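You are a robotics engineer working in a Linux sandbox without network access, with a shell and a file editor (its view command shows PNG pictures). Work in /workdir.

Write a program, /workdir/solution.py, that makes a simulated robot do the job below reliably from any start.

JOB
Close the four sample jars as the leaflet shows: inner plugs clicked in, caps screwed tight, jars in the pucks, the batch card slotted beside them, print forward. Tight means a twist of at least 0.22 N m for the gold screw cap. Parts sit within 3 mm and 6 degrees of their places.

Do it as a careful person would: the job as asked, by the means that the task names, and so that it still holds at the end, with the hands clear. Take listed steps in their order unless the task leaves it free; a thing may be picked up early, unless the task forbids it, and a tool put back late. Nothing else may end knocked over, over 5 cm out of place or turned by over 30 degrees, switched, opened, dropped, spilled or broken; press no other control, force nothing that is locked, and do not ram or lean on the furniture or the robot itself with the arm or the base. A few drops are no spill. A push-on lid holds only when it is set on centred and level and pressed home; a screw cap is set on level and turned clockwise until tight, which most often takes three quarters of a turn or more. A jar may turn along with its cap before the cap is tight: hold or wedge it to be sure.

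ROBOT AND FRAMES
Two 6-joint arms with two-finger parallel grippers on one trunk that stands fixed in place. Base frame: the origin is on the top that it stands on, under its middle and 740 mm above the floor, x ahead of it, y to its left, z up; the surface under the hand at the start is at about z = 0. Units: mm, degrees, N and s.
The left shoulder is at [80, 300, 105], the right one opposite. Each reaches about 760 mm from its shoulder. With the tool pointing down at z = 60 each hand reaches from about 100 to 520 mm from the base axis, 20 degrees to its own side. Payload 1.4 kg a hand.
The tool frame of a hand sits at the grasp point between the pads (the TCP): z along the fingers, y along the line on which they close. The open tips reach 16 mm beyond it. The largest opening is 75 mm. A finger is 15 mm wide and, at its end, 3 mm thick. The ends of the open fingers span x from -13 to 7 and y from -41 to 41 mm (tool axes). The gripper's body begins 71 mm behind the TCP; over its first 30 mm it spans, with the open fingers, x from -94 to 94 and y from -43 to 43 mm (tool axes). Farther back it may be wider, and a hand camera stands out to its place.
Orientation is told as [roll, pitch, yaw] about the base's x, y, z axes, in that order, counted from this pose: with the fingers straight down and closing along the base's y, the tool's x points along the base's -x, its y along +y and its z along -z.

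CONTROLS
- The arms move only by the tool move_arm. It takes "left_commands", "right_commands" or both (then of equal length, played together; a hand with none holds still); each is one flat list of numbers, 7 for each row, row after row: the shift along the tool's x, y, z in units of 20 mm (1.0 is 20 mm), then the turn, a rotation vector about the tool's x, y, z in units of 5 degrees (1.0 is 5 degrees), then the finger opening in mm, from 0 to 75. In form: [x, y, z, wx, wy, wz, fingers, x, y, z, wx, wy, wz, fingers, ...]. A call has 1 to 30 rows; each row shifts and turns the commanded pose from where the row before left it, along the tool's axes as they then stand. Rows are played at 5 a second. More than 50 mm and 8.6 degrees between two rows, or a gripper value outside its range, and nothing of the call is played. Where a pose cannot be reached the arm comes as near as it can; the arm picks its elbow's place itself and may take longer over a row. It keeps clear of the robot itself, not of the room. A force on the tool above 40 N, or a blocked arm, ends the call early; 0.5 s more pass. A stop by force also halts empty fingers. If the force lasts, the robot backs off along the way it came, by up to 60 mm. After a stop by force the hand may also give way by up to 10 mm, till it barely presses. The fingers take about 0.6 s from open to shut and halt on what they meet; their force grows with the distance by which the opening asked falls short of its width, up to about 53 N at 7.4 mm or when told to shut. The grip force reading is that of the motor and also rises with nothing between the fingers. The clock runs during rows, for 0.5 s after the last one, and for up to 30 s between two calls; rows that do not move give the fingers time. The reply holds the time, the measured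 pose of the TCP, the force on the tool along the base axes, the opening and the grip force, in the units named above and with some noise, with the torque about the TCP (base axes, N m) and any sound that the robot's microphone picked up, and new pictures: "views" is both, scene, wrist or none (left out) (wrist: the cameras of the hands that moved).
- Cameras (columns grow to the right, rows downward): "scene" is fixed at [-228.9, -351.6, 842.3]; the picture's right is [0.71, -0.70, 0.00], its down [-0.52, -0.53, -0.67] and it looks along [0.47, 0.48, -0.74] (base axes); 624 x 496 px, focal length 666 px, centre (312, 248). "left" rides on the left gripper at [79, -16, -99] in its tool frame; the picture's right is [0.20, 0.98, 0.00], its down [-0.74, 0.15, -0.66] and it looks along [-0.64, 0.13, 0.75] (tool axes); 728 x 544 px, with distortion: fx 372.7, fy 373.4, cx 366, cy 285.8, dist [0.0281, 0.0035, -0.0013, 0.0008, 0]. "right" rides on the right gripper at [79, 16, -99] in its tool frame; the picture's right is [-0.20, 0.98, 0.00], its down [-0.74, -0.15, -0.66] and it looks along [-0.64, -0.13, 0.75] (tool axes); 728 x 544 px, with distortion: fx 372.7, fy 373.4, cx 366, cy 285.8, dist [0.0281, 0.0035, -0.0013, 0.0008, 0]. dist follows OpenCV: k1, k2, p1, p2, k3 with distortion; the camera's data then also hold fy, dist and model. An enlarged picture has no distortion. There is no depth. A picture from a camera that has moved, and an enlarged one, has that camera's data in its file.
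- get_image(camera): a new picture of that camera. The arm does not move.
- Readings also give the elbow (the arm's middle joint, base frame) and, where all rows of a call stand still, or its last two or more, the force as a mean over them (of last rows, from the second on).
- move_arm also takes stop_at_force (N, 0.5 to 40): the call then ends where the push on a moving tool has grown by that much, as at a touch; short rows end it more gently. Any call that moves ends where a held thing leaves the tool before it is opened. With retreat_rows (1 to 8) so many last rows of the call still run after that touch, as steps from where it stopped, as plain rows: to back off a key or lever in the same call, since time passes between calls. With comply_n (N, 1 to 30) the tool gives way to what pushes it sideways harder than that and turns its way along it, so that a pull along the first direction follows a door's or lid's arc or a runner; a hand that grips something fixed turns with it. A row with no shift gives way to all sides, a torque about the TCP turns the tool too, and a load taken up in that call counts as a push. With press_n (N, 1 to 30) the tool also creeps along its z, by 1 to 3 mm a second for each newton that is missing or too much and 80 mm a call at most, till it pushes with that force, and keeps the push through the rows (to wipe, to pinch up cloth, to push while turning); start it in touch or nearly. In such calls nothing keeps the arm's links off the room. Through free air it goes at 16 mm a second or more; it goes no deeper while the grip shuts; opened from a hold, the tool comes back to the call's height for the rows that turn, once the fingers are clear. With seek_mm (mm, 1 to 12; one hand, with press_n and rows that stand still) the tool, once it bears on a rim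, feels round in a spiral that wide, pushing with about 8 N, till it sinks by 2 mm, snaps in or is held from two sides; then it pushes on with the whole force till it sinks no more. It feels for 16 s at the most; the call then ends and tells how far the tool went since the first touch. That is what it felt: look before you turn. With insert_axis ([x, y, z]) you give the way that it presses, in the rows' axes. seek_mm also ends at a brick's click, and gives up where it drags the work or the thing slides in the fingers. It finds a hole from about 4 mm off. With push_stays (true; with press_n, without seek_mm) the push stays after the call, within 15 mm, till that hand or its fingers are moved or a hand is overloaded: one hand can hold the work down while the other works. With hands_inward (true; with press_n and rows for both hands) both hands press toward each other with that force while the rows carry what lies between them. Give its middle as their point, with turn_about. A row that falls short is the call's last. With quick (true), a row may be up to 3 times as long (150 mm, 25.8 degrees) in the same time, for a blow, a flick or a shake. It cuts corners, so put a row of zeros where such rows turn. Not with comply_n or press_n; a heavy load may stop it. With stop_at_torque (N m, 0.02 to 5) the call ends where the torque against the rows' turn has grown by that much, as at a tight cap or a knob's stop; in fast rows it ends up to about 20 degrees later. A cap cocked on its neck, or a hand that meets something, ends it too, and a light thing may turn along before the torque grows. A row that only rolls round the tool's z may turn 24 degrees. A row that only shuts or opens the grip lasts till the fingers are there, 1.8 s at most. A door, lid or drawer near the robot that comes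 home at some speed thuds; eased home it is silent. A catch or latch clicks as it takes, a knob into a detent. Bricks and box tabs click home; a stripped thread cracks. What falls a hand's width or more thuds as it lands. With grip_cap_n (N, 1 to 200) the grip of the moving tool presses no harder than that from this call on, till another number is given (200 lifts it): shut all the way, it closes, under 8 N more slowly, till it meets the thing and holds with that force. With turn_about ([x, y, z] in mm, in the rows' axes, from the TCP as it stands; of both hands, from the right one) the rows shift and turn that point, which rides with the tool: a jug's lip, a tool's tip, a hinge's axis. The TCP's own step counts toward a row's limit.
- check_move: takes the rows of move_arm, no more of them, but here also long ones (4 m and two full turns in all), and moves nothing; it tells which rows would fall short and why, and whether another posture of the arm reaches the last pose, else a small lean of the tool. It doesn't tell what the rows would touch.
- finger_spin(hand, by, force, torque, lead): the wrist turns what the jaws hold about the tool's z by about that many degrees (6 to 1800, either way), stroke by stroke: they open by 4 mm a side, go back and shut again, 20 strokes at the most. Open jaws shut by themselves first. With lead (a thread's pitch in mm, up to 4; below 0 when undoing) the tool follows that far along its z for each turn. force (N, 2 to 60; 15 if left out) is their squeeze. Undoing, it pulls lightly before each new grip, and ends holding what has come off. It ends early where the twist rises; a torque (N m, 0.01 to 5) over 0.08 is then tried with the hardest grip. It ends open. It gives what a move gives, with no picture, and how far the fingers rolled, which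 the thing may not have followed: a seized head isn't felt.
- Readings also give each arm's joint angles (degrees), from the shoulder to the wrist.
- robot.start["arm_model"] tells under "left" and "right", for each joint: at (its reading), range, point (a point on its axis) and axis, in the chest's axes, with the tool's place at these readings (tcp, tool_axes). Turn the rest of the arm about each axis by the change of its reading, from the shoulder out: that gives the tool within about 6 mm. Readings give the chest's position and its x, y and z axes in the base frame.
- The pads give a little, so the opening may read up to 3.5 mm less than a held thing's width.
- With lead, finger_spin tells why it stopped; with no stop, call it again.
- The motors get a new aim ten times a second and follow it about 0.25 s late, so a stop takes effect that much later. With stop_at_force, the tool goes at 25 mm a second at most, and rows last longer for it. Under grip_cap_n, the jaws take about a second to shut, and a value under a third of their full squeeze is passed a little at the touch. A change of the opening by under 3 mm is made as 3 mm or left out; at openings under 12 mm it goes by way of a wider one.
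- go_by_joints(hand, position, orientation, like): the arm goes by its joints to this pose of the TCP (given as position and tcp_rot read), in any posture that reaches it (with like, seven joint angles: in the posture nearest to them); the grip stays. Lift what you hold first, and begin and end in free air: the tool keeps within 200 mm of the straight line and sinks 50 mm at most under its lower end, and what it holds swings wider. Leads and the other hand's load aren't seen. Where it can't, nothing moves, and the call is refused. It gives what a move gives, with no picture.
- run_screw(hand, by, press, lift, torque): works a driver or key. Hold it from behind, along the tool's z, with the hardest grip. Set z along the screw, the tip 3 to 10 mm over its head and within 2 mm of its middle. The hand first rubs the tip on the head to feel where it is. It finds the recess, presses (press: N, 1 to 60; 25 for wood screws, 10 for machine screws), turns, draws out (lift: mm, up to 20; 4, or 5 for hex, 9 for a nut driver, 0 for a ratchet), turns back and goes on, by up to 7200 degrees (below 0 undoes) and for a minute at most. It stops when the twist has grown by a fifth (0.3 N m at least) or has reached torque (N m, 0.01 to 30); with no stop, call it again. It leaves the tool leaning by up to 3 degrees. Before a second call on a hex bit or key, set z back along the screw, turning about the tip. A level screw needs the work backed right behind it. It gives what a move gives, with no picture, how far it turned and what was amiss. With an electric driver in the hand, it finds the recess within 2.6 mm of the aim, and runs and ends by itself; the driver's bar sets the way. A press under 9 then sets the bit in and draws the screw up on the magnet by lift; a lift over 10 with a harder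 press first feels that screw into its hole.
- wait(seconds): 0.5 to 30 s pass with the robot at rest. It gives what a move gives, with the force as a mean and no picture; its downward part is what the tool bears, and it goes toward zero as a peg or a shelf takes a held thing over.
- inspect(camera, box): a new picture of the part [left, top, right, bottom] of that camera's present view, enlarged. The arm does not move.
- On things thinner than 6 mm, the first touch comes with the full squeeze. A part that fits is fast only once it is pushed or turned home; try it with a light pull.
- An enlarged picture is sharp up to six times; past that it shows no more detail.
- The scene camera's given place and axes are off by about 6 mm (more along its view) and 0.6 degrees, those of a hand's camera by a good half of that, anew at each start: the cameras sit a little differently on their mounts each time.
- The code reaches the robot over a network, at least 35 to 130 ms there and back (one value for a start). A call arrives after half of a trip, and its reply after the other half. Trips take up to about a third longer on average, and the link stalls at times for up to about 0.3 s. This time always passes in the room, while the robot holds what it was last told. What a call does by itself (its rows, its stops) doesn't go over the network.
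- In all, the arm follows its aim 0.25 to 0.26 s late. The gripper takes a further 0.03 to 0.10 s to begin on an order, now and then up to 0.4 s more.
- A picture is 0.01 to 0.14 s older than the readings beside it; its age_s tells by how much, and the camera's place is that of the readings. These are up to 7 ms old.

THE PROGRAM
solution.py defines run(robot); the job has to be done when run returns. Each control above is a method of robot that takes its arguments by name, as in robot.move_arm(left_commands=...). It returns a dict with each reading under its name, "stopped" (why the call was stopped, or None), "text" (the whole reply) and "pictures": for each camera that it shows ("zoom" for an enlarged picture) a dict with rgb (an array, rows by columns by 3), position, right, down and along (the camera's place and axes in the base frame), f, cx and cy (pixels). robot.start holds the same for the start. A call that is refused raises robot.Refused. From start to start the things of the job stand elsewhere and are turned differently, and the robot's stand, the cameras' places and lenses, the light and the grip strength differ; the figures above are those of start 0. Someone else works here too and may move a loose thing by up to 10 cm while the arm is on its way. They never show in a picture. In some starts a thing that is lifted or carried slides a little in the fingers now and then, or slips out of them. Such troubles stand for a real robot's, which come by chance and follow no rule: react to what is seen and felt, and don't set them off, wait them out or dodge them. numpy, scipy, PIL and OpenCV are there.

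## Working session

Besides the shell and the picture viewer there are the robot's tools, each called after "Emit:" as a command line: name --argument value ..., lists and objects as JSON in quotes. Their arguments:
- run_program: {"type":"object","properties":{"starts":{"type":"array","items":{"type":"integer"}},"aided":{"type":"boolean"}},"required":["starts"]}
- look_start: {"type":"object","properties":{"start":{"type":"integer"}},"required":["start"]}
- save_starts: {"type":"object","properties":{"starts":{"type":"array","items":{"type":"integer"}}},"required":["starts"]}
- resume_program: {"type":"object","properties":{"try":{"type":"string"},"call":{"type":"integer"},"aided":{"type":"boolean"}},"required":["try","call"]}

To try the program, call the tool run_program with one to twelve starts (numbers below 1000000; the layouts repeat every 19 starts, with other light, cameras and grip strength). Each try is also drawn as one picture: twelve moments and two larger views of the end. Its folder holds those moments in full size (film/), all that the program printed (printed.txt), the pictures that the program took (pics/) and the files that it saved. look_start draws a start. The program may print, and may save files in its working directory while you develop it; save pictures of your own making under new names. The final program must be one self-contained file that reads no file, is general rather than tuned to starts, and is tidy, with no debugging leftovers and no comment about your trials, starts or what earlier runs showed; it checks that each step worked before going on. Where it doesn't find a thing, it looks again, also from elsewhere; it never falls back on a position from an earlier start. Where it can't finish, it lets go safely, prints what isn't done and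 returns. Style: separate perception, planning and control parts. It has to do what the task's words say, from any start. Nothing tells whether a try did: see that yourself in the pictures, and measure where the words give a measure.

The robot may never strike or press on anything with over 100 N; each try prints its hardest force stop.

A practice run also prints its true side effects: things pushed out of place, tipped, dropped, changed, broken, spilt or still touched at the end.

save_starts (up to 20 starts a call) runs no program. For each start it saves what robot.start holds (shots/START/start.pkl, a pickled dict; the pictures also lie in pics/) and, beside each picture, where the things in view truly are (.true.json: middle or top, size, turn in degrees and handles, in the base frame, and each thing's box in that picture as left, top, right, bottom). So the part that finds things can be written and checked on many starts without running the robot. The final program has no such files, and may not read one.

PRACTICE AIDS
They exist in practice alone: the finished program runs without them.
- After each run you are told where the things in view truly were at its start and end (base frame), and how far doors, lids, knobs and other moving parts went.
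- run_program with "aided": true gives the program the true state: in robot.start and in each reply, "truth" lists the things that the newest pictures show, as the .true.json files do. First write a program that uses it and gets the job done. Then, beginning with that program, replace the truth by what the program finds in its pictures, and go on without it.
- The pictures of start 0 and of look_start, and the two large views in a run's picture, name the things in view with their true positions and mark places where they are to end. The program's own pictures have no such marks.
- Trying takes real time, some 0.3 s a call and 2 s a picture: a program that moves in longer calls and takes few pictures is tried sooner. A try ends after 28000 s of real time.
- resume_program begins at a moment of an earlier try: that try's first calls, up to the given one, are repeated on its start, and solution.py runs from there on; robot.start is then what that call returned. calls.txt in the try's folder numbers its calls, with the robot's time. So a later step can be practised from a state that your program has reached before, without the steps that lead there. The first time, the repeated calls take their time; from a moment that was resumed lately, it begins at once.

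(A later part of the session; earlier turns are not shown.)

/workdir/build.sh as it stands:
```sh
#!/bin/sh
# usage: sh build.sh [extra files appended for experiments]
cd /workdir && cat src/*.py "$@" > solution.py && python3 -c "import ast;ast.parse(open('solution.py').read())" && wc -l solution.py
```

```bash
cd /workdir; for s in 108 109 110 111 112 113; do echo "--- $s"; grep -E "DROP|PRINT|let go|PLAN.*None|Traceback|likeliest|missing [1-9]|stopped" runs/053_start$s/dev.txt | grep -v "lost the\|left the tool" | cut -c1-200; done
```

```text
--- 108
[142 #84] DROP jar row 3 held [291.   96.3  30. ] -> [([274.0, 101.0, 21.0], [0.0, 41.0], 0, '')]
[292 #219] DROP plug row 1 held [420.5 182.7  79.8] -> [([420.0, 182.0, 71.0], [67.0, 74.0], 0, 'rack')]
[320 #242]   likeliest of 6 views for [421.9 182.1  70.4] t1 -> [421.3 182.1  71. ] t0 T[420, 182]z[67.0, 74.0]t0y-136
[368 #272] DROP plug row 1 held [375.7 351.   89. ] -> [([347.0, 382.0, 24.0], [20.0, 27.0], 0, '')]
[430 #323] DROP plug row 10 held [444.8 148.1  94.7] -> [([528.0, 249.0, 4.0], [0.0, 7.0], 0, '')]
[507 #389] DROP cap row 3 held [231.4 -22.1  82.8] -> [([201.0, -4.0, 11.0], [0.0, 21.0], 0, ''), ([126.0, -173.0, 11.0], [0.0, 21.0], 0, ''), ([222.0, -180.0, 11.0], [0.0, 21.0], 0, '')]
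[602 #455] DROP cap row 8 held [388.5  69.6  88.9] -> [([126.0, -173.0, 11.0], [0.0, 21.0], 0, ''), ([293.0, -11.0, 11.0], [0.0, 21.0], 180, ''), ([222.0, -180.0, 11.0], [0.0, 21.0], 0, '')]
[652 #486]   likeliest of 6 views for [285.7  -4.5  11.2] t179 -> [286.   -5.1  10.9] t180 T[293, -11]z[0.0, 21.0]t180y-79
[662 #489] PLAN right cap [286.1  -5.1  21.4] -> None merit -80.4 lean -36 grip [ 6.2  0.  24.6] heading 125 
[693 #505]   let go tilt 94 low 1.2 at [189.1 -80.4] hand tilt 50 [0.8, -0.5, 2.5]
[745 #541]   likeliest of 6 views for [186.  -73.9  27.8] t90 -> [186.3 -74.5  27.8] t89 T[197, -84]z[-4.0, 60.0]t90y-132
[745 #542] PLAN right cap [193.8 -81.9  27.6] -> None merit 9.7 lean -42 grip [ 7.3  0.  24.3] heading 77 
[777 #556]   let go tilt 4 low 0.6 at [191.6 -76.8] hand tilt 42 [-0.4, 0.4, 1.3]
[873 #623] DROP cap row 13 held [333.2  -9.4 122.1] -> [([126.0, -173.0, 11.0], [0.0, 21.0], 0, ''), ([223.0, -184.0, 18.0], [7.0, 29.0], 1, '')]
[903 #646]   likeliest of 6 views for [307.4 -32.4  10.4] t178 -> [307.1 -32.7  10.9] t180 
[903 #647] PLAN right cap [307.1 -32.7  21.4] -> None merit -80.4 lean -36 grip [ 6.2  0.  24.6] heading 88 
[938 #662]   let go tilt 92 low 1.1 at [210.1 -97.5] hand tilt 51 [0.2, 0.0, 1.2]
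[980 #692]   likeliest of 6 views for [ 215.6 -107.9   27.5] t91 -> [ 215.5 -107.2   28.4] t89 T[228, -116]z[-11.0, 68.0]t90y-109
[980 #693] PLAN right cap [ 205.8 -103.2   28.3] -> None merit 7.8 lean -36 grip [ 6.2  0.  24.6] heading -76 
[1009 #709]   let go tilt 8 low 1.0 at [ 231.5 -119.4] hand tilt 45 [-0.6, -0.9, 0.2]
[1088 #761] DROP cap row 5 held [166.3 -86.3 113.5] -> [([171.0, -97.0, 11.0], [0.0, 21.0], 180, '')]
[1124 #790]   likeliest of 6 views for [159.9 -86.5  11.2] t179 -> [160.4 -86.8  11.4] t180 T[171, -97]z[0.0, 21.0]t180y-52
[1124 #790] PRINT the cap of puck 4: a cap was no longer where it had been seen
[1130 #794] PLAN right cap [160.4 -86.8  21.9] -> None merit -80.3 lean -36 grip [ 6.2  0.  24.6] heading -142 
[1164 #812]   let go tilt 92 low 1.4 at [169.5 -79.5] hand tilt 51 [1.2, 0.7, 2.1]
[1221 #851]   likeliest of 6 views for [161.3 -75.2  29.1] t89 -> [161.9 -74.8  28.2] t89 T[172, -86]z[-9.0, 65.0]t90y-129
[1221 #852] PLAN right cap [169.7 -81.7  28. ] -> None merit 0.7 lean -6 grip [ 0.3  0.  23. ] heading 75 
[1246 #863]   let go tilt 34 low 31.1 at [163.1 -76.8] hand tilt 50 [-0.3, -5.1, 30.1]
--- 109
[183 #111] PRINT the jar of puck 3: a jar was no longer where it had been seen
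[237 #156] DROP jar row 0 held [421.4 162.9  49.1] -> [([420.0, 165.0, 51.0], [30.0, 71.0], 0, 'rack')]
[266 #179]   likeliest of 6 views for [421.  162.4  50.6] t0 -> [420.6 162.   50.6] t0 T[420, 165]z[30.0, 71.0]t0y39
[292 #197] DROP plug row 2 held [361.8 431.7  82.8] -> [([307.0, 438.0, 24.0], [20.0, 27.0], 0, '')]
[480 #333] DROP cap row 11 held [384.4 224.7  88.1] -> [([345.0, 142.0, 11.0], [0.0, 21.0], 180, '')]
[511 #356]   likeliest of 6 views for [345.5 141.   11.1] t180 -> [345.  140.9  10.8] t180 T[345, 142]z[0.0, 21.0]t180y175
[511 #357] PLAN left cap [345.1 140.9  21.3] -> None merit -80.2 lean -36 grip [ 6.2  0.  24.6] heading -121 
[541 #371]   let go tilt 94 low 0.5 at [290.3 180. ] hand tilt 51 [0.9, 0.7, 1.2]
[587 #401]   likeliest of 6 views for [285.3 173.3  27.6] t90 -> [285.2 173.5  28.5] t89 T[284, 173]z[-11.0, 68.0]t90y168
[587 #402] PLAN left cap [287.6 183.7  28.4] -> None merit 6.6 lean -36 grip [ 6.2  0.  24.6] heading -76 
[615 #413]   let go tilt 8 low 0.9 at [270.9 159.5] hand tilt 45 [-0.8, 0.6, 0.0]
[749 #517] DROP cap row 11 held [406.9 117.4  83.5] -> [([308.0, 47.0, 11.0], [0.0, 21.0], 180, '')]
[791 #546]   likeliest of 6 views for [306.7  46.2  10.3] t180 -> [306.6  46.8  10.9] t180 T[308, 47]z[0.0, 21.0]t180y20
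[791 #547] PLAN left cap [306.6  46.8  21.4] -> None merit -80.4 lean -36 grip [ 6.2  0.  24.6] heading -124 
[822 #562]   let go tilt 93 low 0.5 at [230.4 120. ] hand tilt 50 [0.4, 0.0, 2.3]
[861 #589]   likeliest of 6 views for [225.7 113.5  27. ] t89 -> [225.8 113.4  27.3] t89 T[225, 111]z[-4.0, 60.0]t90y149
[875 #592] PLAN right cap [231.4 122.3  27.1] -> None merit 7.5 lean 48 grip [-9.6  0.  20.8] heading -10 
[900 #604]   let go tilt 6 low 4.4 at [189.8 -80.5] hand tilt 36 [-0.2, 0.2, 3.1]
--- 110
[163 #93] DROP jar row 9 held [422.4  79.1  60.3] -> [([397.0, 86.0, 62.0], [39.0, 86.0], 6, 'rack')]
[192 #116]   likeliest of 6 views for [398.5  85.4  61.8] t0 -> [398.4  85.4  61.4] t0 T[395, 86]z[41.0, 82.0]t0y-91
[192 #117] PLAN left jar [398.4  85.2  40.9] -> None merit 13.1 lean 12 grip [-3.5  0.  33.9] heading -52 
[222 #134]   let go tilt 0 low 0.3 at [250.3 119.5] hand tilt 12 [1.1, 0.3, 0.0]
[254 #158]   likeliest of 6 views for [241.2 122.9  41.4] t153 -> [250.3 119.8  20.5] t0 T[248, 123]z[0.0, 41.0]t0y-49
[320 #202] DROP jar row 16 held [422.2  -2.5  55.2] -> [([420.0, -2.0, 51.0], [30.0, 71.0], 0, 'rack')]
[356 #228]   likeliest of 6 views for [425.   -3.   50.5] t0 -> [424.9  -3.1  50.5] t0 T[420, -2]z[30.0, 71.0]t0y-39
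[382 #248] DROP jar row 9 held [426.  -85.6  59.1] -> [([420.0, -85.0, 51.0], [30.0, 71.0], 0, 'rack')]
[412 #271]   likeliest of 6 views for [425.4 -86.1  50.7] t0 -> [425.  -85.8  50.8] t0 T[420, -85]z[30.0, 71.0]t0y44
[613 #404] DROP plug row 12 held [420.1 101.2 132.6] -> [([32.0, 130.0, 22.0], [-7.0, 51.0], 84, '')]
[649 #424] searched plug missing 1  [0, 1, 2]
[750 #485] searched plug missing 1  [0, 1, 2]
[750 #485] PRINT the plug of puck 4: no loose plug is to be seen
[854 #549] searched plug missing 1  [0, 1, 2]
[854 #549] PRINT the plug of puck 4: no loose plug is to be seen
[960 #613] searched plug missing 1  [0, 1, 2]
[960 #613] PRINT the plug of puck 4: no loose plug is to be seen
[1031 #662] DROP cap row 8 held [371.8 -84.1 112.4] -> [([279.0, -183.0, 29.0], [19.0, 40.0], 0, '')]
[1072 #691]   likeliest of 6 views for [ 322.3 -149.7   10.6] t180 -> [ 322.3 -149.6   10.5] t180 
[1072 #692] PLAN right cap [ 322.3 -149.6   21. ] -> None merit -80.1 lean -36 grip [ 6.2  0.  24.6] heading 131 
[1113 #711]   let go tilt 93 low 1.6 at [ 270.3 -158.9] hand tilt 51 [-0.5, 0.2, 2.5]
[1174 #750]   likeliest of 6 views for [ 278.4 -166.6   22.8] t86 -> [ 275.4 -165.1   27.1] t89 T[269, -162]z[-4.0, 60.0]t90y50
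[1174 #751] PLAN right cap [ 267.3 -158.4   26.9] -> None merit 8.4 lean -42 grip [ 7.3  0.  24.3] heading -74 
[1206 #768]   let go tilt 2 low 1.1 at [ 271.8 -157.8] hand tilt 45 [-0.2, -0.1, 0.3]
[1283 #823] DROP cap row 3 held [ 440.5 -211.4   79.6] -> [([400.0, -298.0, 11.0], [0.0, 21.0], 0, '')]
[1332 #860] PRINT Not done: the plug of puck 4 (no loose plug is to be seen)
--- 111
[165 #102] DROP jar row 7 held [419.4  82.   60.3] -> [([419.0, 82.0, 51.0], [30.0, 71.0], 0, 'rack')]
[208 #134]   likeliest of 6 views for [420.4  80.8  50.6] t0 -> [420.7  80.8  50.3] t0 T[419, 82]z[30.0, 71.0]t0y-71
[305 #212] DROP plug row 2 held [316.5 180.8  78.1] -> [([317.0, 175.0, 4.0], [0.0, 7.0], 180, '')]
[334 #235]   likeliest of 6 views for [318.8 174.4   4. ] t179 -> [319.  173.5   1.7] t177 T[317, 175]z[0.0, 7.0]t180y-163
[334 #236] PLAN left plug [319.  173.7   5.2] -> None merit -170.5 lean 18 grip [-4.7  0.  20.9] heading -4 
[387 #268]   likeliest of 6 views for [241.1 116.4   2.2] t179 -> [241.  116.7   2.7] t179 T[239, 118]z[0.0, 7.0]t180y132
[387 #269] PLAN left plug [241.  116.7   6.2] -> None merit -35.7 lean 42 grip [-8.8  0.  19.5] heading 60 
[423 #282]   let go tilt 79 low 33.3 at [210.4  99.1] hand tilt 60 [-0.7, 0.6, 0.7]
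[498 #340] DROP plug row 12 held [415.3  97.   92.2] -> [([280.0, 63.0, 4.0], [0.0, 7.0], 0, '')]
[715 #484] DROP cap row 12 held [427.2 136.8  96.1] -> [([488.0, 36.0, 25.0], [-6.0, 57.0], 142, '')]
[769 #522]   likeliest of 6 views for [489.3  32.9  24.6] t146 -> [489.2  34.2  25.7] t142 T[488, 36]z[-6.0, 57.0]t142y-25
[769 #523] PLAN left cap [482.7  33.4  33.9] -> None merit -172.0 lean 24 grip [-5.8  0.  23. ] heading 39 
[799 #538]   let go tilt 179 low 1.0 at [189.6  79.4] hand tilt 15 [0.4, 0.6, 0.6]
[829 #562]   likeliest of 6 views for [188.7  78.2  10.9] t180 -> [188.4  78.4  11.2] t180 T[188, 79]z[0.0, 22.0]t179y-100
[829 #563] PLAN left cap [188.4  78.3  21.7] -> None merit -80.3 lean -36 grip [ 6.2  0.  24.6] heading -77 
[864 #578]   let go tilt 93 low 0.4 at [190.  79.] hand tilt 51 [0.2, -0.7, 0.5]
[896 #602]   likeliest of 6 views for [198.9  78.6  27.5] t90 -> [198.7  78.5  27.8] t90 T[197, 79]z[-11.0, 67.0]t90y75
[908 #604] PLAN right cap [188.5  81.2  27.8] -> None merit 4.0 lean -24 grip [ 4.   0.  24.6] heading -86 
[934 #618]   let go tilt 18 low 1.9 at [170.7 -56.4] hand tilt 48 [0.0, 1.4, 0.9]
[1010 #673] DROP cap row 2 held [ 466.8 -249.6   70.9] -> [([402.0, -300.0, 11.0], [0.0, 21.0], 0, '')]
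[1084 #725] DROP cap row 2 held [ 247.1 -165.6   89.2] -> [([208.0, -206.0, 11.0], [0.0, 21.0], 0, '')]
[1142 #773] DROP cap row 13 held [ 283.9 -297.3  107.7] -> [([201.0, -207.0, 11.0], [0.0, 21.0], 180, '')]
[1162 #791]   likeliest of 3 views for [ 202.4 -206.5    9.5] t180 -> [ 202.8 -207.2   10.1] t180 T[201, -207]z[0.0, 21.0]t180y143
[1162 #794] PLAN right cap [ 202.8 -207.3   20.6] -> None merit -80.2 lean -36 grip [ 6.2  0.  24.6] heading 96 
[1191 #807]   let go tilt 93 low 0.5 at [ 250.1 -140.9] hand tilt 51 [0.2, 0.3, 2.2]
[1233 #837]   likeliest of 6 views for [ 246.  -132.7   27. ] t89 -> [ 246.1 -132.6   26.6] t89 T[245, -132]z[-4.0, 60.0]t90y-156
[1233 #838] PLAN right cap [ 250.4 -142.1   26.5] -> None merit 7.3 lean -36 grip [ 6.2  0.  24.6] heading 75 
[1260 #851]   let go tilt 8 low -0.0 at [ 250.1 -139.2] hand tilt 45 [-0.1, -0.6, 0.4]
--- 112
[155 #90] DROP jar row 8 held [422.1 185.3  61. ] -> [([428.0, 191.0, 60.0], [18.0, 101.0], 77, 'rack')]
[196 #119]   likeliest of 6 views for [428.9 195.   60.2] t77 -> [428.9 195.2  60.5] t77 T[428, 191]z[18.0, 101.0]t77y-59
[196 #120] PLAN left jar [414.8 180.9  56. ] -> None merit -16.7 lean -6 grip [ 0.3  0.  34. ] heading 79 
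[217 #132] PRINT the jar of puck 2: the fingers shut to 56.6 mm, which is no jar
[252 #158]   likeliest of 6 views for [429.9 197.1  57. ] t77 -> [427.7 195.6  60.6] t77 T[427, 192]z[18.0, 101.0]t77y-58
[252 #159] PLAN left jar [413.7 181.4  56. ] -> None merit -76.8 lean 24 grip [-5.8  0.  34. ] heading 64 
[277 #171]   let go tilt 89 low 1.1 at [270.4 161. ] hand tilt 12 [0.4, 0.4, 2.5]
[315 #198]   likeliest of 6 views for [285.9 179.   21.7] t90 -> [282.9 177.4  26.8] t90 T[281, 177]z[-11.0, 64.0]t90y-35
[315 #199] PLAN left jar [271.6 160.4  26.7] -> None merit 5.8 lean -24 grip [ 4.   0.  35.6] heading 90 
[346 #213]   let go tilt 17 low 0.8 at [271.5 158.9] hand tilt 48 [-0.7, 0.4, -0.1]
[481 #336] DROP plug row 8 held [419.3 268.1  88.9] -> [([299.0, 226.0, 9.0], [-3.0, 20.0], 18, '')]
[523 #365]   likeliest of 6 views for [300.1 226.8   8.6] t17 -> [299.9 227.    9.1] t17 T[299, 226]z[-3.0, 20.0]t18y-90
[523 #366] PLAN left plug [299.7 228.    5.7] -> None merit 11.8 lean -24 grip [ 4.   0.  22.5] heading -61 
[552 #377]   let go tilt 0 low 0.8 at [271.4 160.7] hand tilt 6 [-0.5, -0.9, 2.1]
[621 #431] DROP plug row 1 held [421.2 186.1  75.6] -> [([420.0, 182.0, 71.0], [67.0, 74.0], 0, 'rack')]
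[651 #454]   likeliest of 6 views for [421.7 186.1  71.2] t1 -> [422.  185.9  70.8] t0 T[420, 182]z[67.0, 74.0]t0y-44
[706 #486] DROP plug row 4 held [308.5 210.   93.5] -> [([270.0, 233.0, 12.0], [8.0, 15.0], 0, '')]
[737 #509]   likeliest of 6 views for [270.5 233.3  12.2] t1 -> [270.8 233.   11.5] t0 T[270, 233]z[8.0, 15.0]t0y-73
[737 #510] PLAN left plug [270.8 232.9   8. ] -> None merit 8.3 lean 12 grip [-3.5  0.  20.8] heading 36 
[768 #522]   let go tilt 1 low -0.1 at [270.7 161. ] hand tilt 12 [0.4, 0.4, 1.9]
[841 #580] DROP plug row 5 held [320.7 266.7 111.5] -> [([277.0, 306.0, 18.0], [3.0, 33.0], 23, '')]
[872 #603]   likeliest of 6 views for [275.2 306.2  18.7] t22 -> [276.3 307.1  17.8] t22 T[277, 306]z[3.0, 33.0]t23y-67
[872 #604] PLAN left plug [276.6 308.4  14.6] -> None merit 11.3 lean 36 grip [-7.9  0.  20.2] heading 72 
[910 #622]   let go tilt 1 low -0.1 at [271.3 160.4] hand tilt 15 [0.7, -0.7, 1.0]
[980 #676] DROP cap row 6 held [370.2 -19.   83.6] -> [([311.0, -68.0, 28.0], [-10.0, 66.0], 90, '')]
[1025 #703]   likeliest of 6 views for [317.9 -66.9  27.2] t90 -> [316.9 -67.   28.9] t90 T[311, -68]z[-10.0, 66.0]t90y-130
[1034 #706] PLAN right cap [325.2 -73.5  28.9] -> None merit 10.2 lean -42 grip [ 7.3  0.  24.3] heading 101 
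[1057 #717]   let go tilt 2 low 1.9 at [ 251.1 -117.5] hand tilt 45 [-1.0, -0.5, 1.3]
[1135 #776] DROP cap row 11 held [421.8 185.3  91.3] -> [([427.0, 93.0, 77.0], [54.0, 101.0], 26, 'rack')]
[1166 #796] searched cap missing 1 [ 345. -192.   10.]t0 [ 112. -111.   10.]t0 [0]
[1257 #857] searched cap missing 1 [ 345. -192.   10.]t0 [ 112. -111.   10.]t0 [0]
[1327 #905] DROP cap row 17 held [426.7  85.1  95.6] -> [([509.0, 50.0, 11.0], [0.0, 21.0], 180, ''), ([514.0, 206.0, 11.0], [0.0, 21.0], 180, '')]
[1372 #932]   likeliest of 6 views for [514.   56.   10.2] t180 -> [513.5  55.7  10.6] t180 T[509, 50]z[0.0, 21.0]t180y-6
[1395 #944] searched cap missing 1 [514.  56.  11.]t180 [0, 1]
[1395 #945] PLAN left cap [513.5  55.7  21.1] -> None merit -83.5 lean -36 grip [ 6.2  0.  24.6] heading 107 
[1426 #966]   let go tilt 93 low 1.3 at [250.2 139.9] hand tilt 51 [0.7, 0.2, 0.8]
[1466 #993]   likeliest of 6 views for [258.3 143.5  28.6] t90 -> [258.6 143.8  28.4] t89 T[256, 144]z[-5.0, 61.0]t90y-55
[1487 #1005] searched cap missing 1 [259. 144.  28.]t89 [0, 1]
[1487 #1006] PLAN left cap [250.2 137.5  28.3] -> None merit 5.9 lean -24 grip [ 4.   0.  24.6] heading 78 
[1510 #1017]   let go tilt 17 low 0.6 at [250.2 139.7] hand tilt 48 [0.7, 0.5, 0.3]
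[1543 #1038] searched cap missing 1 [256. 137.  10.]t0 [0, 1]
[1634 #1106]   likeliest of 6 views for [514.7 212.4  10.2] t180 -> [515.1 212.5   9.8] t180 T[514, 206]z[0.0, 21.0]t180y155
[1634 #1107] PLAN left cap [515.1 212.5  20.3] -> None merit -85.0 lean 36 grip [-7.9  0.  22.3] heading -62 
[1654 #1120] DROP cap row 2 held [495.8 197.9 134.8] -> [([506.0, 205.0, 11.0], [0.0, 21.0], 180, '')]
[1684 #1143]   likeliest of 6 views for [507.4 210.2  10.3] t180 -> [507.7 212.   10.2] t180 T[506, 205]z[0.0, 21.0]t180y155
[1684 #1144] PLAN left cap [507.8 212.   20.7] -> None merit -84.9 lean 36 grip [-7.9  0.  22.3] heading 15 
[1714 #1158]   let go tilt 98 low 2.3 at [289.3 159.8] hand tilt 45 [-1.3, 0.1, 1.3]
[1759 #1188]   likeliest of 6 views for [288.5 165.3  27.6] t89 -> [288.4 165.2  27.5] t89 T[286, 165]z[-9.0, 65.0]t90y-19
[1759 #1189] PLAN left cap [285.4 155.2  27.3] -> None merit 8.7 lean 48 grip [-9.6  0.  20.8] heading -74 
[1784 #1202]   let go tilt 5 low 2.6 at [290.7 158.4] hand tilt 39 [0.0, -1.0, 1.0]
--- 113
[147 #88] DROP jar row 0 held [343.8 160.6  62. ] -> [([296.0, 144.0, 21.0], [0.0, 41.0], 0, '')]
[250 #177] DROP jar row 10 held [413.2  25.5  63.8] -> [([325.0, 14.0, 27.0], [-5.0, 59.0], 90, '')]
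[294 #204]   likeliest of 6 views for [329.3  23.4  28.6] t90 -> [330.   24.6  27.2] t90 T[325, 14]z[-5.0, 59.0]t90y96
[294 #205] PLAN left jar [350.3  26.8  27.1] -> None merit 8.4 lean 48 grip [-9.6  0.  31.8] heading 50 
[326 #221]   let go tilt 2 low 6.3 at [250.9 122.6] hand tilt 40 [-0.2, 0.1, 1.9]
[486 #349]   likeliest of 6 views for [424.2 109.1  70.9] t0 -> [424.3 109.1  70.7] t1 T[420, 98]z[67.0, 74.0]t0y-77
[534 #372] DROP plug row 8 held [385.9 217.9 110.1] -> [([355.0, 282.0, 9.0], [0.0, 19.0], 12, '')]
[564 #395]   likeliest of 6 views for [357.5 292.    9. ] t12 -> [356.7 292.1   9.5] t13 T[355, 282]z[0.0, 19.0]t12y120
[564 #396] PLAN left plug [356.  292.    6.1] -> None merit 4.3 lean 30 grip [-6.9  0.  20.6] heading 13 
[591 #407]   let go tilt 1 low 1.3 at [291.2 179. ] hand tilt 42 [-0.2, 1.0, 1.4]
[661 #463] DROP cap row 6 held [338.1  -0.8  87.2] -> [([315.0, -94.0, 11.0], [0.0, 21.0], 180, '')]
[702 #487]   likeliest of 6 views for [321.3 -84.7  10.4] t180 -> [320.3 -85.   11.1] t180 T[315, -94]z[0.0, 21.0]t180y94
[712 #490] PLAN right cap [320.4 -85.   21.6] -> None merit -80.3 lean -36 grip [ 6.2  0.  24.6] heading 122 
[742 #503]   let go tilt 92 low 1.0 at [ 229.8 -100.4] hand tilt 51 [-0.6, 0.5, 1.0]
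[786 #533]   likeliest of 6 views for [ 238.7 -105.1   27.6] t90 -> [ 238.4 -105.1   28. ] t89 T[232, -114]z[-9.0, 65.0]t90y-116
[786 #534] PLAN right cap [ 228.9 -100.6   27.9] -> None merit 7.7 lean -36 grip [ 6.2  0.  24.6] heading -75 
[814 #546]   let go tilt 8 low 2.4 at [231.4 -96.6] hand tilt 46 [1.2, 0.0, 2.1]
[885 #595] DROP cap row 11 held [362.3 -49.   89.3] -> [([331.0, -107.0, 23.0], [-4.0, 51.0], 150, '')]
[925 #619]   likeliest of 6 views for [336.2 -99.8  10.6] t178 -> [ 335.5 -100.2   11. ] t180 T[331, -107]z[-4.0, 51.0]t150y155
[935 #622] PLAN right cap [ 335.6 -100.2   21.5] -> None merit -80.4 lean -36 grip [ 6.2  0.  24.6] heading 123 
[961 #634]   let go tilt 93 low 0.2 at [ 270.7 -160.4] hand tilt 51 [0.6, 0.1, 1.4]
[1003 #664]   likeliest of 6 views for [ 261.3 -154.6   27.4] t89 -> [ 261.2 -154.4   27.8] t89 T[255, -164]z[-4.0, 60.0]t90y-162
[1003 #665] PLAN right cap [ 264.6 -164.4   27.7] -> None merit 7.8 lean -36 grip [ 6.2  0.  24.6] heading 75 
[1031 #678]   let go tilt 8 low 1.8 at [ 251.2 -156.9] hand tilt 45 [-0.6, -1.0, 2.2]
[1108 #734] DROP cap row 8 held [ 474.  -122.2   96.9] -> [([385.0, -310.0, 29.0], [18.0, 40.0], 1, '')]
[1138 #757]   likeliest of 6 views for [ 434.8 -255.3   11.3] t180 -> [ 435.4 -257.    10.7] t180 
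[1138 #758] PLAN right cap [ 435.4 -257.    21.2] -> None merit -80.6 lean -36 grip [ 6.2  0.  24.6] heading -124 
[1162 #768]   let go tilt 93 low 0.7 at [ 310.5 -260.3] hand tilt 51 [-0.9, 1.5, 2.4]
[1212 #804]   likeliest of 6 views for [ 314.  -268.4   27.5] t89 -> [ 313.7 -269.    28.2] t89 T[306, -278]z[-11.0, 68.0]t90y-158
[1212 #805] PLAN right cap [ 309.7 -259.3   28.1] -> None merit 8.3 lean -42 grip [ 7.3  0.  24.3] heading -77 
[1240 #821]   let go tilt 3 low -0.0 at [ 309.  -280.1] hand tilt 45 [-0.1, -0.3, 0.3]
```

```bash
cd /workdir; grep -n -B14 -A3 "486 #349" runs/053_start113/dev.txt | head -50 | cut -c1-220; grep -h "confirm" runs/053_start*/dev.txt | grep -v True | cut -c1-200
```

```text
121-[425 #307]   stand_over plug left lean 12 stroke 0.0 merit 14.0
122-[425 #308]   seated plug 0.94/132 R0.76/189 [ 0.4 -0.7  0.6 -0.1 -0.4 -0. ] T[420, 181]z[67.0, 74.0]t0y-111
123-[438 #313]    * heard: snap
124-[438 #313]   snap at [-3.4, 1.1, 29.2] [0.9, -1.0, -0.1]
125-[440 #314] == the plug of puck 3 real 372
126-[440 #315] PLAN left plug [248.2 280.6  20. ] -> [423.7 109.1  66.5] merit 12.6 lean 12 grip [-3.5  0.  20.8] heading -30 
127-[444 #317]   confirm plug True 1.00/138 R0.94/148 [248.1 280.5  20. ] moved [-0.2 -0.1  0. ] dz 0.9 T[246, 271]z[20.0, 27.0]t0y-81
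128-[446 #319]   confirm plug True 0.86/119 R0.87/69 [248.  280.6  20. ] moved [-0.   0.1  0. ] dz 0.7 T[246, 271]z[20.0, 27.0]t0y-81
129-[450 #323]   grip w 43.0 14.0
130-[450 #323]   tips at 2.9
131-[456 #326]    * stopped in row 18 (left hand): the held thing left the tool; the commanded pose is now the measured one
132-[456 #326] PRINT the plug of puck 3: the left arm lost the plug
133-[456 #326]   RECOVER
134-[461 #331]  strangers ['[424. 109.  71.]t0q0.82 T[420, 98]z[67.0, 74.0]t0y-77', '[424. 109.  71.]t0q0.82 T[420, 98]z[67.0, 74.0]t0y-77', '[424. 109.  71.]t0q0.81 T[420, 98]z[67.0, 74.0]t0y-77', '[424. 109.  71.]t0q0.
135:[486 #349]  strangers ['[424. 109.  71.]t1q0.83 T[420, 98]z[67.0, 74.0]t0y-77', '[458.  97.  25.]t102q0.65 ', '[424. 109.  71.]t1q0.83 T[420, 98]z[67.0, 74.0]t0y-77', '[458.  97.  25.]t102q0.61 ', '[424. 109.  71.]t1
136:[486 #349]  strangers ['[424. 109.  71.]t1q0.81 T[420, 98]z[67.0, 74.0]t0y-77', '[424. 109.  71.]t1q0.81 T[420, 98]z[67.0, 74.0]t0y-77', '[424. 109.  71.]t1q0.81 T[420, 98]z[67.0, 74.0]t0y-77', '[424. 109.  71.]t1q0.
137:[486 #349]  strangers ['[424. 110.  71.]t1q0.77 T[420, 98]z[67.0, 74.0]t0y-77', '[424. 110.  71.]t1q0.76 T[420, 98]z[67.0, 74.0]t0y-77', '[424. 110.  71.]t1q0.77 T[420, 98]z[67.0, 74.0]t0y-77']
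138:[486 #349]  strangers ['[475.  89.  33.]t1q0.58 ', '[424. 109.  71.]t0q0.75 T[420, 98]z[67.0, 74.0]t0y-77', '[428. 108.  68.]t180q0.62 T[420, 98]z[67.0, 74.0]t0y-77', '[475.  89.  33.]t1q0.58 ', '[424. 109.  71.]t0q0
139:[486 #349]  strangers ['[425. 109.  70.]t0q0.74 T[420, 98]z[67.0, 74.0]t0y-77', '[425. 110.  70.]t1q0.75 T[420, 98]z[67.0, 74.0]t0y-77', '[425. 109.  70.]t1q0.75 T[420, 98]z[67.0, 74.0]t0y-77']
140:[486 #349]  strangers ['[424. 111.  72.]t1q0.80 T[420, 98]z[67.0, 74.0]t0y-77', '[424. 111.  72.]t1q0.80 T[420, 98]z[67.0, 74.0]t0y-77', '[424. 110.  71.]t1q0.81 T[420, 98]z[67.0, 74.0]t0y-77', '[424. 110.  71.]t1q0.
141:[486 #349]   likeliest of 6 views for [424.2 109.1  70.9] t0 -> [424.3 109.1  70.7] t1 T[420, 98]z[67.0, 74.0]t0y-77
142:[486 #349] searched plug missing 0 [237. 346.  24.]t0 [0, 1, 2]
143-[501 #350]   stand_over plug left lean 12 stroke 0.0 merit 14.0
144-[501 #351]   seated plug 0.96/134 R0.79/210 [ 0.4 -0.   1.3  0.  -0.3  0. ] T[420, 98]z[67.0, 74.0]t0y-77
145-[513 #356]    * heard: snap
[1096 #769]   confirm cap False 0.38/52 R0.84/218 [160.8 -85.1   0. ] moved [0. 0. 0.] dz -1.4 T[171, -97]z[0.0, 21.0]t180y-52
[180 #108]   confirm jar False 0.00/0 R0.86/117 [239.5 333.8   0. ] moved [0. 0. 0.] dz -0.0 
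```

```bash
cd /workdir; sh build.sh dev/debug.py; cp -r src src_old7
```

```text
2429 solution.py
```

```bash
cd /workdir; cat src/10_geometry.py src/20_vision.py
```

```text
import contextlib
import copy
import itertools
import math
from dataclasses import dataclass, field

import cv2
import numpy as np
from scipy.ndimage import gaussian_filter1d, map_coordinates, maximum_filter
from scipy.spatial.transform import Rotation

# =============================================================================
# Geometry (mm and degrees; a pose is a 4 x 4 matrix, a twist is shift + turn)
# =============================================================================

UP = np.array([0.0, 0.0, 1.0])
FINGERS_DOWN = np.diag([-1.0, 1.0, -1.0])


def turn(vector):
    """Rotation matrix of a rotation vector."""
    return cv2.Rodrigues(np.radians(np.asarray(vector, float)))[0]


def turn_vector(matrix):
    return np.degrees(Rotation.from_matrix(matrix).as_rotvec())


def pose(position=(0, 0, 0), rotation=None):
    result = np.eye(4)
    result[:3, 3] = position
    if rotation is not None:
        result[:3, :3] = rotation
    return result


def inverse(a):
    return pose(-a[:3, :3].T @ a[:3, 3], a[:3, :3].T)


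def apply(a, points):
    return np.asarray(points, float) @ a[:3, :3].T + a[:3, 3]


def shifted(a, shift):
    return pose(a[:3, 3] + shift, a[:3, :3])


def raised(a, height):
    return shifted(a, height * UP)


def twist_pose(twist):
    return pose(twist[:3], turn(twist[3:]))


def twist_between(a, b):
    """The twist, in the axes of pose a, that leads to pose b."""
    step = inverse(a) @ b
    return np.r_[step[:3, 3], turn_vector(step[:3, :3])]


def distance_and_angle(a, b):
    twist = twist_between(a, b)
    return np.linalg.norm(twist[:3]), np.linalg.norm(twist[3:])


def twist_transfer(a):
    """Matrix that rewrites a small twist of frame a as one of its parent frame."""
    rotation = a[:3, :3]
    result = np.zeros((6, 6))
    result[:3, :3] = result[3:, 3:] = rotation
    result[:3, 3:] = np.radians(np.cross(a[:3, 3], rotation.T).T)
    return result


def turned_about(a, point, vector):
    """Pose a, turned about a point; the point and the rotation vector are in the parent frame."""
    rotation = turn(vector)
    return pose(point + rotation @ (a[:3, 3] - point), rotation @ a[:3, :3])


def hand_rotation(heading, lean):
    """Fingers down, hand turned to a heading, fingertips swung forward by the lean."""
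    return turn([0, 0, heading]) @ turn([0, -lean, 0]) @ FINGERS_DOWN


def bearing(vector):
    return math.degrees(math.atan2(vector[1], vector[0]))


def direction(angle):
    return np.array([math.cos(math.radians(angle)), math.sin(math.radians(angle)), 0.0])


def wrapped(angle):
    return (angle + 180.0) % 360.0 - 180.0


def tilt_of(a):
    return math.degrees(math.acos(np.clip(a[2, 2], -1, 1)))


def levelled(a, height):
    """Pose a set upright, with its origin at a height."""
    return pose([a[0, 3], a[1, 3], height], turn([0, 0, bearing(a[:3, 0])]))


def with_axis(position, axis):
    """A pose whose z points along an axis."""
    tilt = math.degrees(math.acos(np.clip(axis[2], -1, 1)))
    return pose(position, turn([0, 0, bearing(axis)]) @ turn([0, tilt, 0]))


def gap(a, b):
    """Horizontal distance between two points."""
    return math.hypot(a[0] - b[0], a[1] - b[1])


def distances_to_segment(points, first, last):
    share = np.clip((points - first) @ (last - first) / ((last - first) @ (last - first)), 0, 1)
    return np.linalg.norm(points - first - share[:, None] * (last - first), axis=1)


def spread(*deviations):
    """Covariance with these standard deviations."""
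    return np.diag(np.square(np.array(deviations, float)))


class Kinematics:
    """Forward and inverse kinematics of one arm, from the robot's own description."""

    JOINTS = [0, 1, 3, 4, 5, 6]

    def __init__(self, start, side):
        model = start["arm_model"][side]
        chest = pose(start["chest position"], np.array(start["chest axes"]).T)
        self.zero = np.array(model["at"])[self.JOINTS]
        self.limits = np.array(model["range"])[self.JOINTS]
        self.points = apply(chest, np.array(model["point"])[self.JOINTS])
        axes = np.array(model["axis"])[self.JOINTS] @ chest[:3, :3].T
        self.axes = axes / np.linalg.norm(axes, axis=1)[:, None]
        tool_axes = Rotation.from_matrix(np.array(model["tool_axes"]).T).as_matrix()
        self.tool = chest @ pose(model["tcp"], tool_axes)
        self.base = self.points[0] * [1, 1, 0]
        self._measure_links()

    def _measure_links(self):
        """Link geometry in a reference posture: arm pointing ahead, wrist not swung aside."""
        self.reference = self.zero.copy()
        self.reference[0] -= (bearing(self.axes[1]) - 90.0) / self.axes[0, 2]
        self.reference[4] = self.limits[4].mean()
        tool, points, axes = self.chain(self.reference)
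        centre = points[5] + axes[5] * ((points[4] - points[5]) @ axes[5])
        self.wrist_in_tool = apply(inverse(tool), centre)
        self.wrist_axes = np.array([axes[4], axes[1], np.cross(axes[4], axes[1])]).T
        self.roll_sign = np.sign(axes[5] @ self.wrist_axes[:, 2])
        self.reference_rotation = tool[:3, :3]
        plane = [complex(p[2], p[0] - self.base[0]) for p in (*points[1:4], centre)]
        self.shoulder, self.links = plane[0], np.diff(plane)

    def chain(self, angles):
        """The tool's pose, and a point on and the direction of each joint's axis."""
        moved, points, axes = np.eye(4), [], []
        for point, axis, change in zip(self.points, self.axes, angles - self.zero):
            points.append(apply(moved, point))
            axes.append(moved[:3, :3] @ axis)
            moved = moved @ turned_about(np.eye(4), point, axis * change)
        return moved @ self.tool, np.array(points), np.array(axes)

    def solve(self, tool, zero_errors=0.0):
        """Joint angles for a tool pose (elbow up), and how many degrees they keep from their limits."""
        centre = apply(tool, self.wrist_in_tool) - self.base
        swing = bearing(centre)
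        wrist = self.wrist_axes.T @ turn([0, 0, -swing]) @ tool[:3, :3] @ self.reference_rotation.T @ self.wrist_axes
        pitch = math.atan2(wrist[0, 2], wrist[2, 2])
        aside = math.asin(np.clip(-wrist[1, 2], -1, 1))
        roll = math.atan2(wrist[1, 0], wrist[1, 1])
        reach = complex(centre[2], math.hypot(centre[0], centre[1])) - self.shoulder - self.links[2] * np.exp(1j * pitch)
        upper, fore = abs(self.links[0]), abs(self.links[1])
        cosine = (abs(reach) ** 2 - upper ** 2 - fore ** 2) / (2 * upper * fore)
        bend = math.acos(np.clip(cosine, -1, 1))
        upper_angle = np.angle(reach) - math.atan2(fore * math.sin(bend), upper + fore * math.cos(bend))
        first = upper_angle - np.angle(self.links[0])
        second = upper_angle + bend - np.angle(self.links[1])
        changes = np.degrees([0, first, second - first, pitch - second, aside, roll * self.roll_sign])
        changes[0] = swing * self.axes[0, 2]
        angles = wrapped(self.reference + changes - zero_errors)
        margin = min((angles - self.limits[:, 0]).min(), (self.limits[:, 1] - angles).min(), math.degrees(bend) - 18.0)
        return angles, margin if abs(cosine) <= 1 else -90.0


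# =============================================================================
# Perception: pictures, outlines, and fitting one to the other
# =============================================================================

class View:
    """One picture with its lens and the pose that its camera is believed to have."""

    def __init__(self, picture):
        self.rgb = picture["rgb"]
        self.image = cv2.GaussianBlur(self.rgb.astype(np.float32), (0, 0), 0.7)
        self.size = np.array(self.rgb.shape[1::-1])
        self.focal = np.array([picture["f"], picture.get("fy", picture["f"])], float)
        self.centre = np.array([picture["cx"], picture["cy"]]) - 0.5
        self.distortion = np.array(picture.get("dist", [0] * 5), float)
        axes = np.array([picture["right"], picture["down"], picture["along"]]).T
        self.told_pose = pose(picture["position"], Rotation.from_matrix(axes).as_matrix())
        self.pose = self.told_pose
        self.hidden = np.zeros(self.rgb.shape[:2], bool)

    def pixels(self, local):
        """Pixels of points given in the camera's frame; points behind it land far outside."""
        depth = np.maximum(local[..., 2], 1.0)
        x, y = np.clip(local[..., 0] / depth, -3, 3), np.clip(local[..., 1] / depth, -3, 3)
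        k1, k2, p1, p2 = self.distortion[:4]
        r2 = x * x + y * y
        gain = 1 + k1 * r2 + k2 * r2 * r2
        bent = np.stack([x * gain + 2 * p1 * x * y + p2 * (r2 + 2 * x * x),
                         y * gain + p1 * (r2 + 2 * y * y) + 2 * p2 * x * y], -1)
        return np.where(local[..., 2:] > 1.0, bent * self.focal + self.centre, -1e4)

    def straightened(self, pixels):
        """Pixels as a lens without distortion would show them."""
        lens = np.array([[self.focal[0], 0, self.centre[0]], [0, self.focal[1], self.centre[1]], [0, 0, 1]])
        return cv2.undistortPoints(pixels.astype(np.float32), lens, self.distortion, P=lens)[:, 0]

    def project(self, points):
        return self.pixels(apply(inverse(self.pose), points))

    def shows(self, pixels, border=2):
        """Which pixels lie in the picture and are not hidden by the camera's own hand."""
        inside = ((pixels >= border) & (pixels < self.size - 1 - border)).all(-1)
        index = np.clip(pixels, 0, self.size - 1).astype(int)
        return inside & ~self.hidden[index[..., 1], index[..., 0]]

    def sample(self, pixels):
        flat = pixels.reshape(-1, 2)[:, ::-1].T
        planes = [map_coordinates(self.image[..., c], flat, order=1, mode="nearest") for c in range(3)]
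        return np.stack(planes, -1).reshape(pixels.shape[:-1] + (3,))

    def colours(self, points):
        """Colours at those of the points that the picture shows."""
        pixels = self.project(points)
        return self.sample(pixels[self.shows(pixels)])


@dataclass
class Outline:
    """Points on a thing's visible edges.

    `across` points over the edge, along the surface; `step` is +1 where it gets
    brighter that way, -1 where it gets darker and 0 where either may happen.
    """
    points: np.ndarray
    along: np.ndarray
    across: np.ndarray
    step: np.ndarray

    @classmethod
    def joined(cls, parts):
        return cls(*(np.concatenate([getattr(p, name) for p in parts]) for name in cls.__annotations__))

    @classmethod
    def circle(cls, centre, radius, step=0, count=72):
        angles = (np.arange(count) + 0.5) * 2 * np.pi / count
        outward = np.c_[np.cos(angles), np.sin(angles), np.zeros(count)]
        return cls(np.add(centre, radius * outward), np.cross(UP, outward), outward, np.full(count, step))

    @classmethod
    def line(cls, first, last, across, step=0, spacing=2.5):
        span = np.subtract(last, first)
        count = max(2, round(np.linalg.norm(span) / spacing))
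        points = first + np.linspace(0, 1, count)[:, None] * span
        along = np.tile(span / np.linalg.norm(span), (count, 1))
        return cls(points, along, np.tile(np.asarray(across, float), (count, 1)), np.full(count, step))

    def where(self, keep):
        return Outline(self.points[keep], self.along[keep], self.across[keep], self.step[keep])

    def facing(self, eye, low, high=1.0):
        """The points whose `across` is turned toward the eye by a cosine between low and high."""
        toward = (eye - self.points) * [1, 1, 0]
        cosine = (toward * self.across).sum(1) / np.maximum(np.linalg.norm(toward, axis=1), 1e-6)
        return self.where((cosine >= low) & (cosine <= high))

    def clear_of(self, eye, cylinders):
        """The points that no upright cylinder (x, y, radius, bottom, top) hides from the eye."""
        keep = np.ones(len(self.points), bool)
        ray = eye - self.points
        flat = np.maximum((ray[:, :2] ** 2).sum(1), 1e-6)
        for x, y, radius, bottom, top in cylinders:
            enter, leave = np.sort([np.clip((z - self.points[:, 2]) / ray[:, 2], 0, 1) for z in (bottom, top)], 0)
            offset = np.array([x, y]) - self.points[:, :2]
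            nearest = np.clip((offset * ray[:, :2]).sum(1) / flat, enter, leave)
            keep &= (np.linalg.norm(offset - nearest[:, None] * ray[:, :2], axis=1) > radius) | (leave <= enter)
        return self.where(keep)


@dataclass
class Fit:
    """A thing's pose in the camera's frame, and how well the picture bears it out."""
    in_camera: np.ndarray
    information: np.ndarray
    count: int              # of the outline's points, those that lie on an edge
    shown: int              # and those that the picture shows

    @property
    def support(self):
        return self.count / max(self.shown, 1)

    def good(self, support, count):
        return self.support >= support and self.count >= count


class EdgeFitter:
    """Moves an outline until it lies on the edges of a picture."""

    WEAKEST_EDGE = 1.5      # grey levels per pixel
    EDGE_NOISE = 0.35       # pixels
    INDEPENDENT_POINTS = 60

    def __init__(self, view, outline_for):
        """`outline_for(eye)` gives the outline as seen from a point in the thing's own frame."""
        self.view, self.outline_for = view, outline_for

    def _visible(self, in_camera):
        outline = self.outline_for(inverse(in_camera)[:3, 3])
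        outline = outline.where(self.view.shows(self.view.pixels(apply(in_camera, outline.points)), border=4))
        at, ahead, beyond = [self.view.pixels(apply(in_camera, outline.points + 0.1 * offset))
                             for offset in (0.0, outline.along, outline.across)]
        normal = (ahead - at)[:, ::-1] * [1, -1]
        normal /= np.maximum(np.linalg.norm(normal, axis=1), 1e-9)[:, None]
        normal *= np.where(((beyond - at) * normal).sum(1) < 0, -1, 1)[:, None]
        return outline, at, normal

    def _edge_strength(self, outline, at, normal, offsets):
        profile = self.view.sample(at[:, None] + normal[:, None] * offsets[None, :, None])
        spacing = offsets[1] - offsets[0]
        slope = gaussian_filter1d(profile, 0.5 / spacing, axis=1, order=1, mode="nearest") / spacing
        either_way = np.sqrt((slope ** 2).mean(2))
        return np.where(outline.step[:, None] == 0, either_way, slope.mean(2) * outline.step[:, None])

    def _jacobian(self, in_camera, points, normal):
        local = apply(in_camera, points)
        scaled = normal * self.view.focal / local[:, 2:]
        pull = np.c_[scaled, -(scaled * local[:, :2]).sum(1) / local[:, 2]] @ in_camera[:3, :3]
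        return np.c_[pull, np.radians(np.cross(points, pull))]

    def search(self, guess, spans, stride):
        """The best of a grid of shifts of the guess, up to `spans` along the thing's axes."""
        outline, at, normal = self._visible(guess)
        if len(at) < 10:
            return guess
        grid = [np.arange(-(span // stride), span // stride + 1) * stride for span in spans]
        shifts = np.stack(np.meshgrid(*grid), -1).reshape(-1, 3)
        moves = self._jacobian(guess, outline.points, normal)[:, :3] @ shifts.T
        reach = math.ceil(min(np.abs(moves).max(), 60.0)) + 2
        strength = self._edge_strength(outline, at, normal, np.arange(-reach, reach + 0.1, 0.5))
        strength = gaussian_filter1d(strength / (np.abs(strength) + 6.0), 1.5, axis=1)
        index = np.clip(np.round((moves + reach) * 2).astype(int), 0, strength.shape[1] - 1)
        return guess @ pose(shifts[np.take_along_axis(strength, index, 1).sum(0).argmax()])

    def refine(self, guess, covariance, first=None, reaches=(5.0, 4.0, 3.0, 2.0, 2.0, 1.5)):
        """Robust least squares on the edges near the outline; `covariance` is that of the guess."""
        current = guess if first is None else first
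        prior = np.linalg.inv(covariance)
        for reach in reaches:
            outline, at, normal = self._visible(current)
            if len(at) < 10:
                return Fit(guess, np.zeros((6, 6)), 0, len(at))
            offsets = np.arange(-reach - 0.75, reach + 0.8, 0.25)
            strength = self._edge_strength(outline, at, normal, offsets)
            peak = (strength[:, 1:-1] >= strength[:, :-2]) & (strength[:, 1:-1] > strength[:, 2:])
            merit = np.where(peak, strength[:, 1:-1], 0.0) * np.exp(-0.5 * (offsets[1:-1] / reach) ** 2)
            found = merit.max(1) > self.WEAKEST_EDGE
            miss = offsets[1:-1][merit.argmax(1)]
            jacobian = self._jacobian(current, outline.points, normal)
            worth = found * min(1.0, self.INDEPENDENT_POINTS / max(found.sum(), 1)) / self.EDGE_NOISE ** 2
            back, change = twist_between(current, guess), np.zeros(6)
            for _ in range(4):
                weight = worth / (1 + ((miss - jacobian @ change) / (0.3 * reach)) ** 2)
                information = jacobian.T @ (jacobian * weight[:, None])
                change = np.linalg.solve(information + prior, jacobian.T @ (weight * miss) + prior @ back)
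            current = current @ twist_pose(change)
        close = found & (np.abs(miss - jacobian @ change) < 0.8)
        return Fit(current, information, int(close.sum()), len(close))


def find_ellipses(view, usual_brightness):
    """(middle, matrix that maps it onto the unit circle) of each ellipse along whose better half an edge runs."""
    image = cv2.GaussianBlur(view.image * (110.0 / usual_brightness), (0, 0), 0.6)
    slopes = [cv2.Sobel(image, cv2.CV_32F, *order).astype(np.int16) for order in ((1, 0), (0, 1))]
    edges = cv2.Canny(*slopes, 14, 28, L2gradient=True) * ~view.hidden
    found = {}
    for curve in cv2.findContours(edges, cv2.RETR_LIST, cv2.CHAIN_APPROX_NONE)[0]:
        curve = view.straightened(curve) if len(curve) > 70 else ()
        for length in (70, 105, 160, 240, 360):
            for first in range(0, len(curve) - length + 1, length // 4):
                arc = curve[first:first + length]
                middle, (width, height), angle = cv2.fitEllipse(arc)
                if 20.0 < width <= height < 300.0 and width > 0.3 * height:
                    to_circle = np.diag([2 / width, 2 / height]) @ turn([0, 0, -angle])[:2, :2]
                    round_arc = ((arc - middle) @ to_circle.T) @ [1, 1j]
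                    if np.std(np.abs(round_arc)) * width < 1.0 and np.ptp(np.unwrap(np.angle(round_arc))) > 3.0:
                        found[tuple(np.round(np.r_[middle, width, height] / 6.0))] = middle, to_circle
    return list(found.values())


def circles_behind(view, middle, to_circle):
    """The two (middle, normal toward the camera) of a circle of radius 1 that shows as an ellipse."""
    from_ray = np.r_[np.c_[to_circle * view.focal, to_circle @ (view.centre - middle)], [[0, 0, 1]]]
    (low, between, high), axes = np.linalg.eigh(from_ray.T @ np.diag([1, 1, -1]) @ from_ray)
    ahead = axes[:, 0] * np.sign(axes[2, 0]) * math.sqrt((between - low) / (high - low))
    aside = axes[:, 2] * math.sqrt((high - between) / (high - low))
    return [((high * ahead + low * side) / math.sqrt(-high * low), -ahead - side) for side in (aside, -aside)]
```

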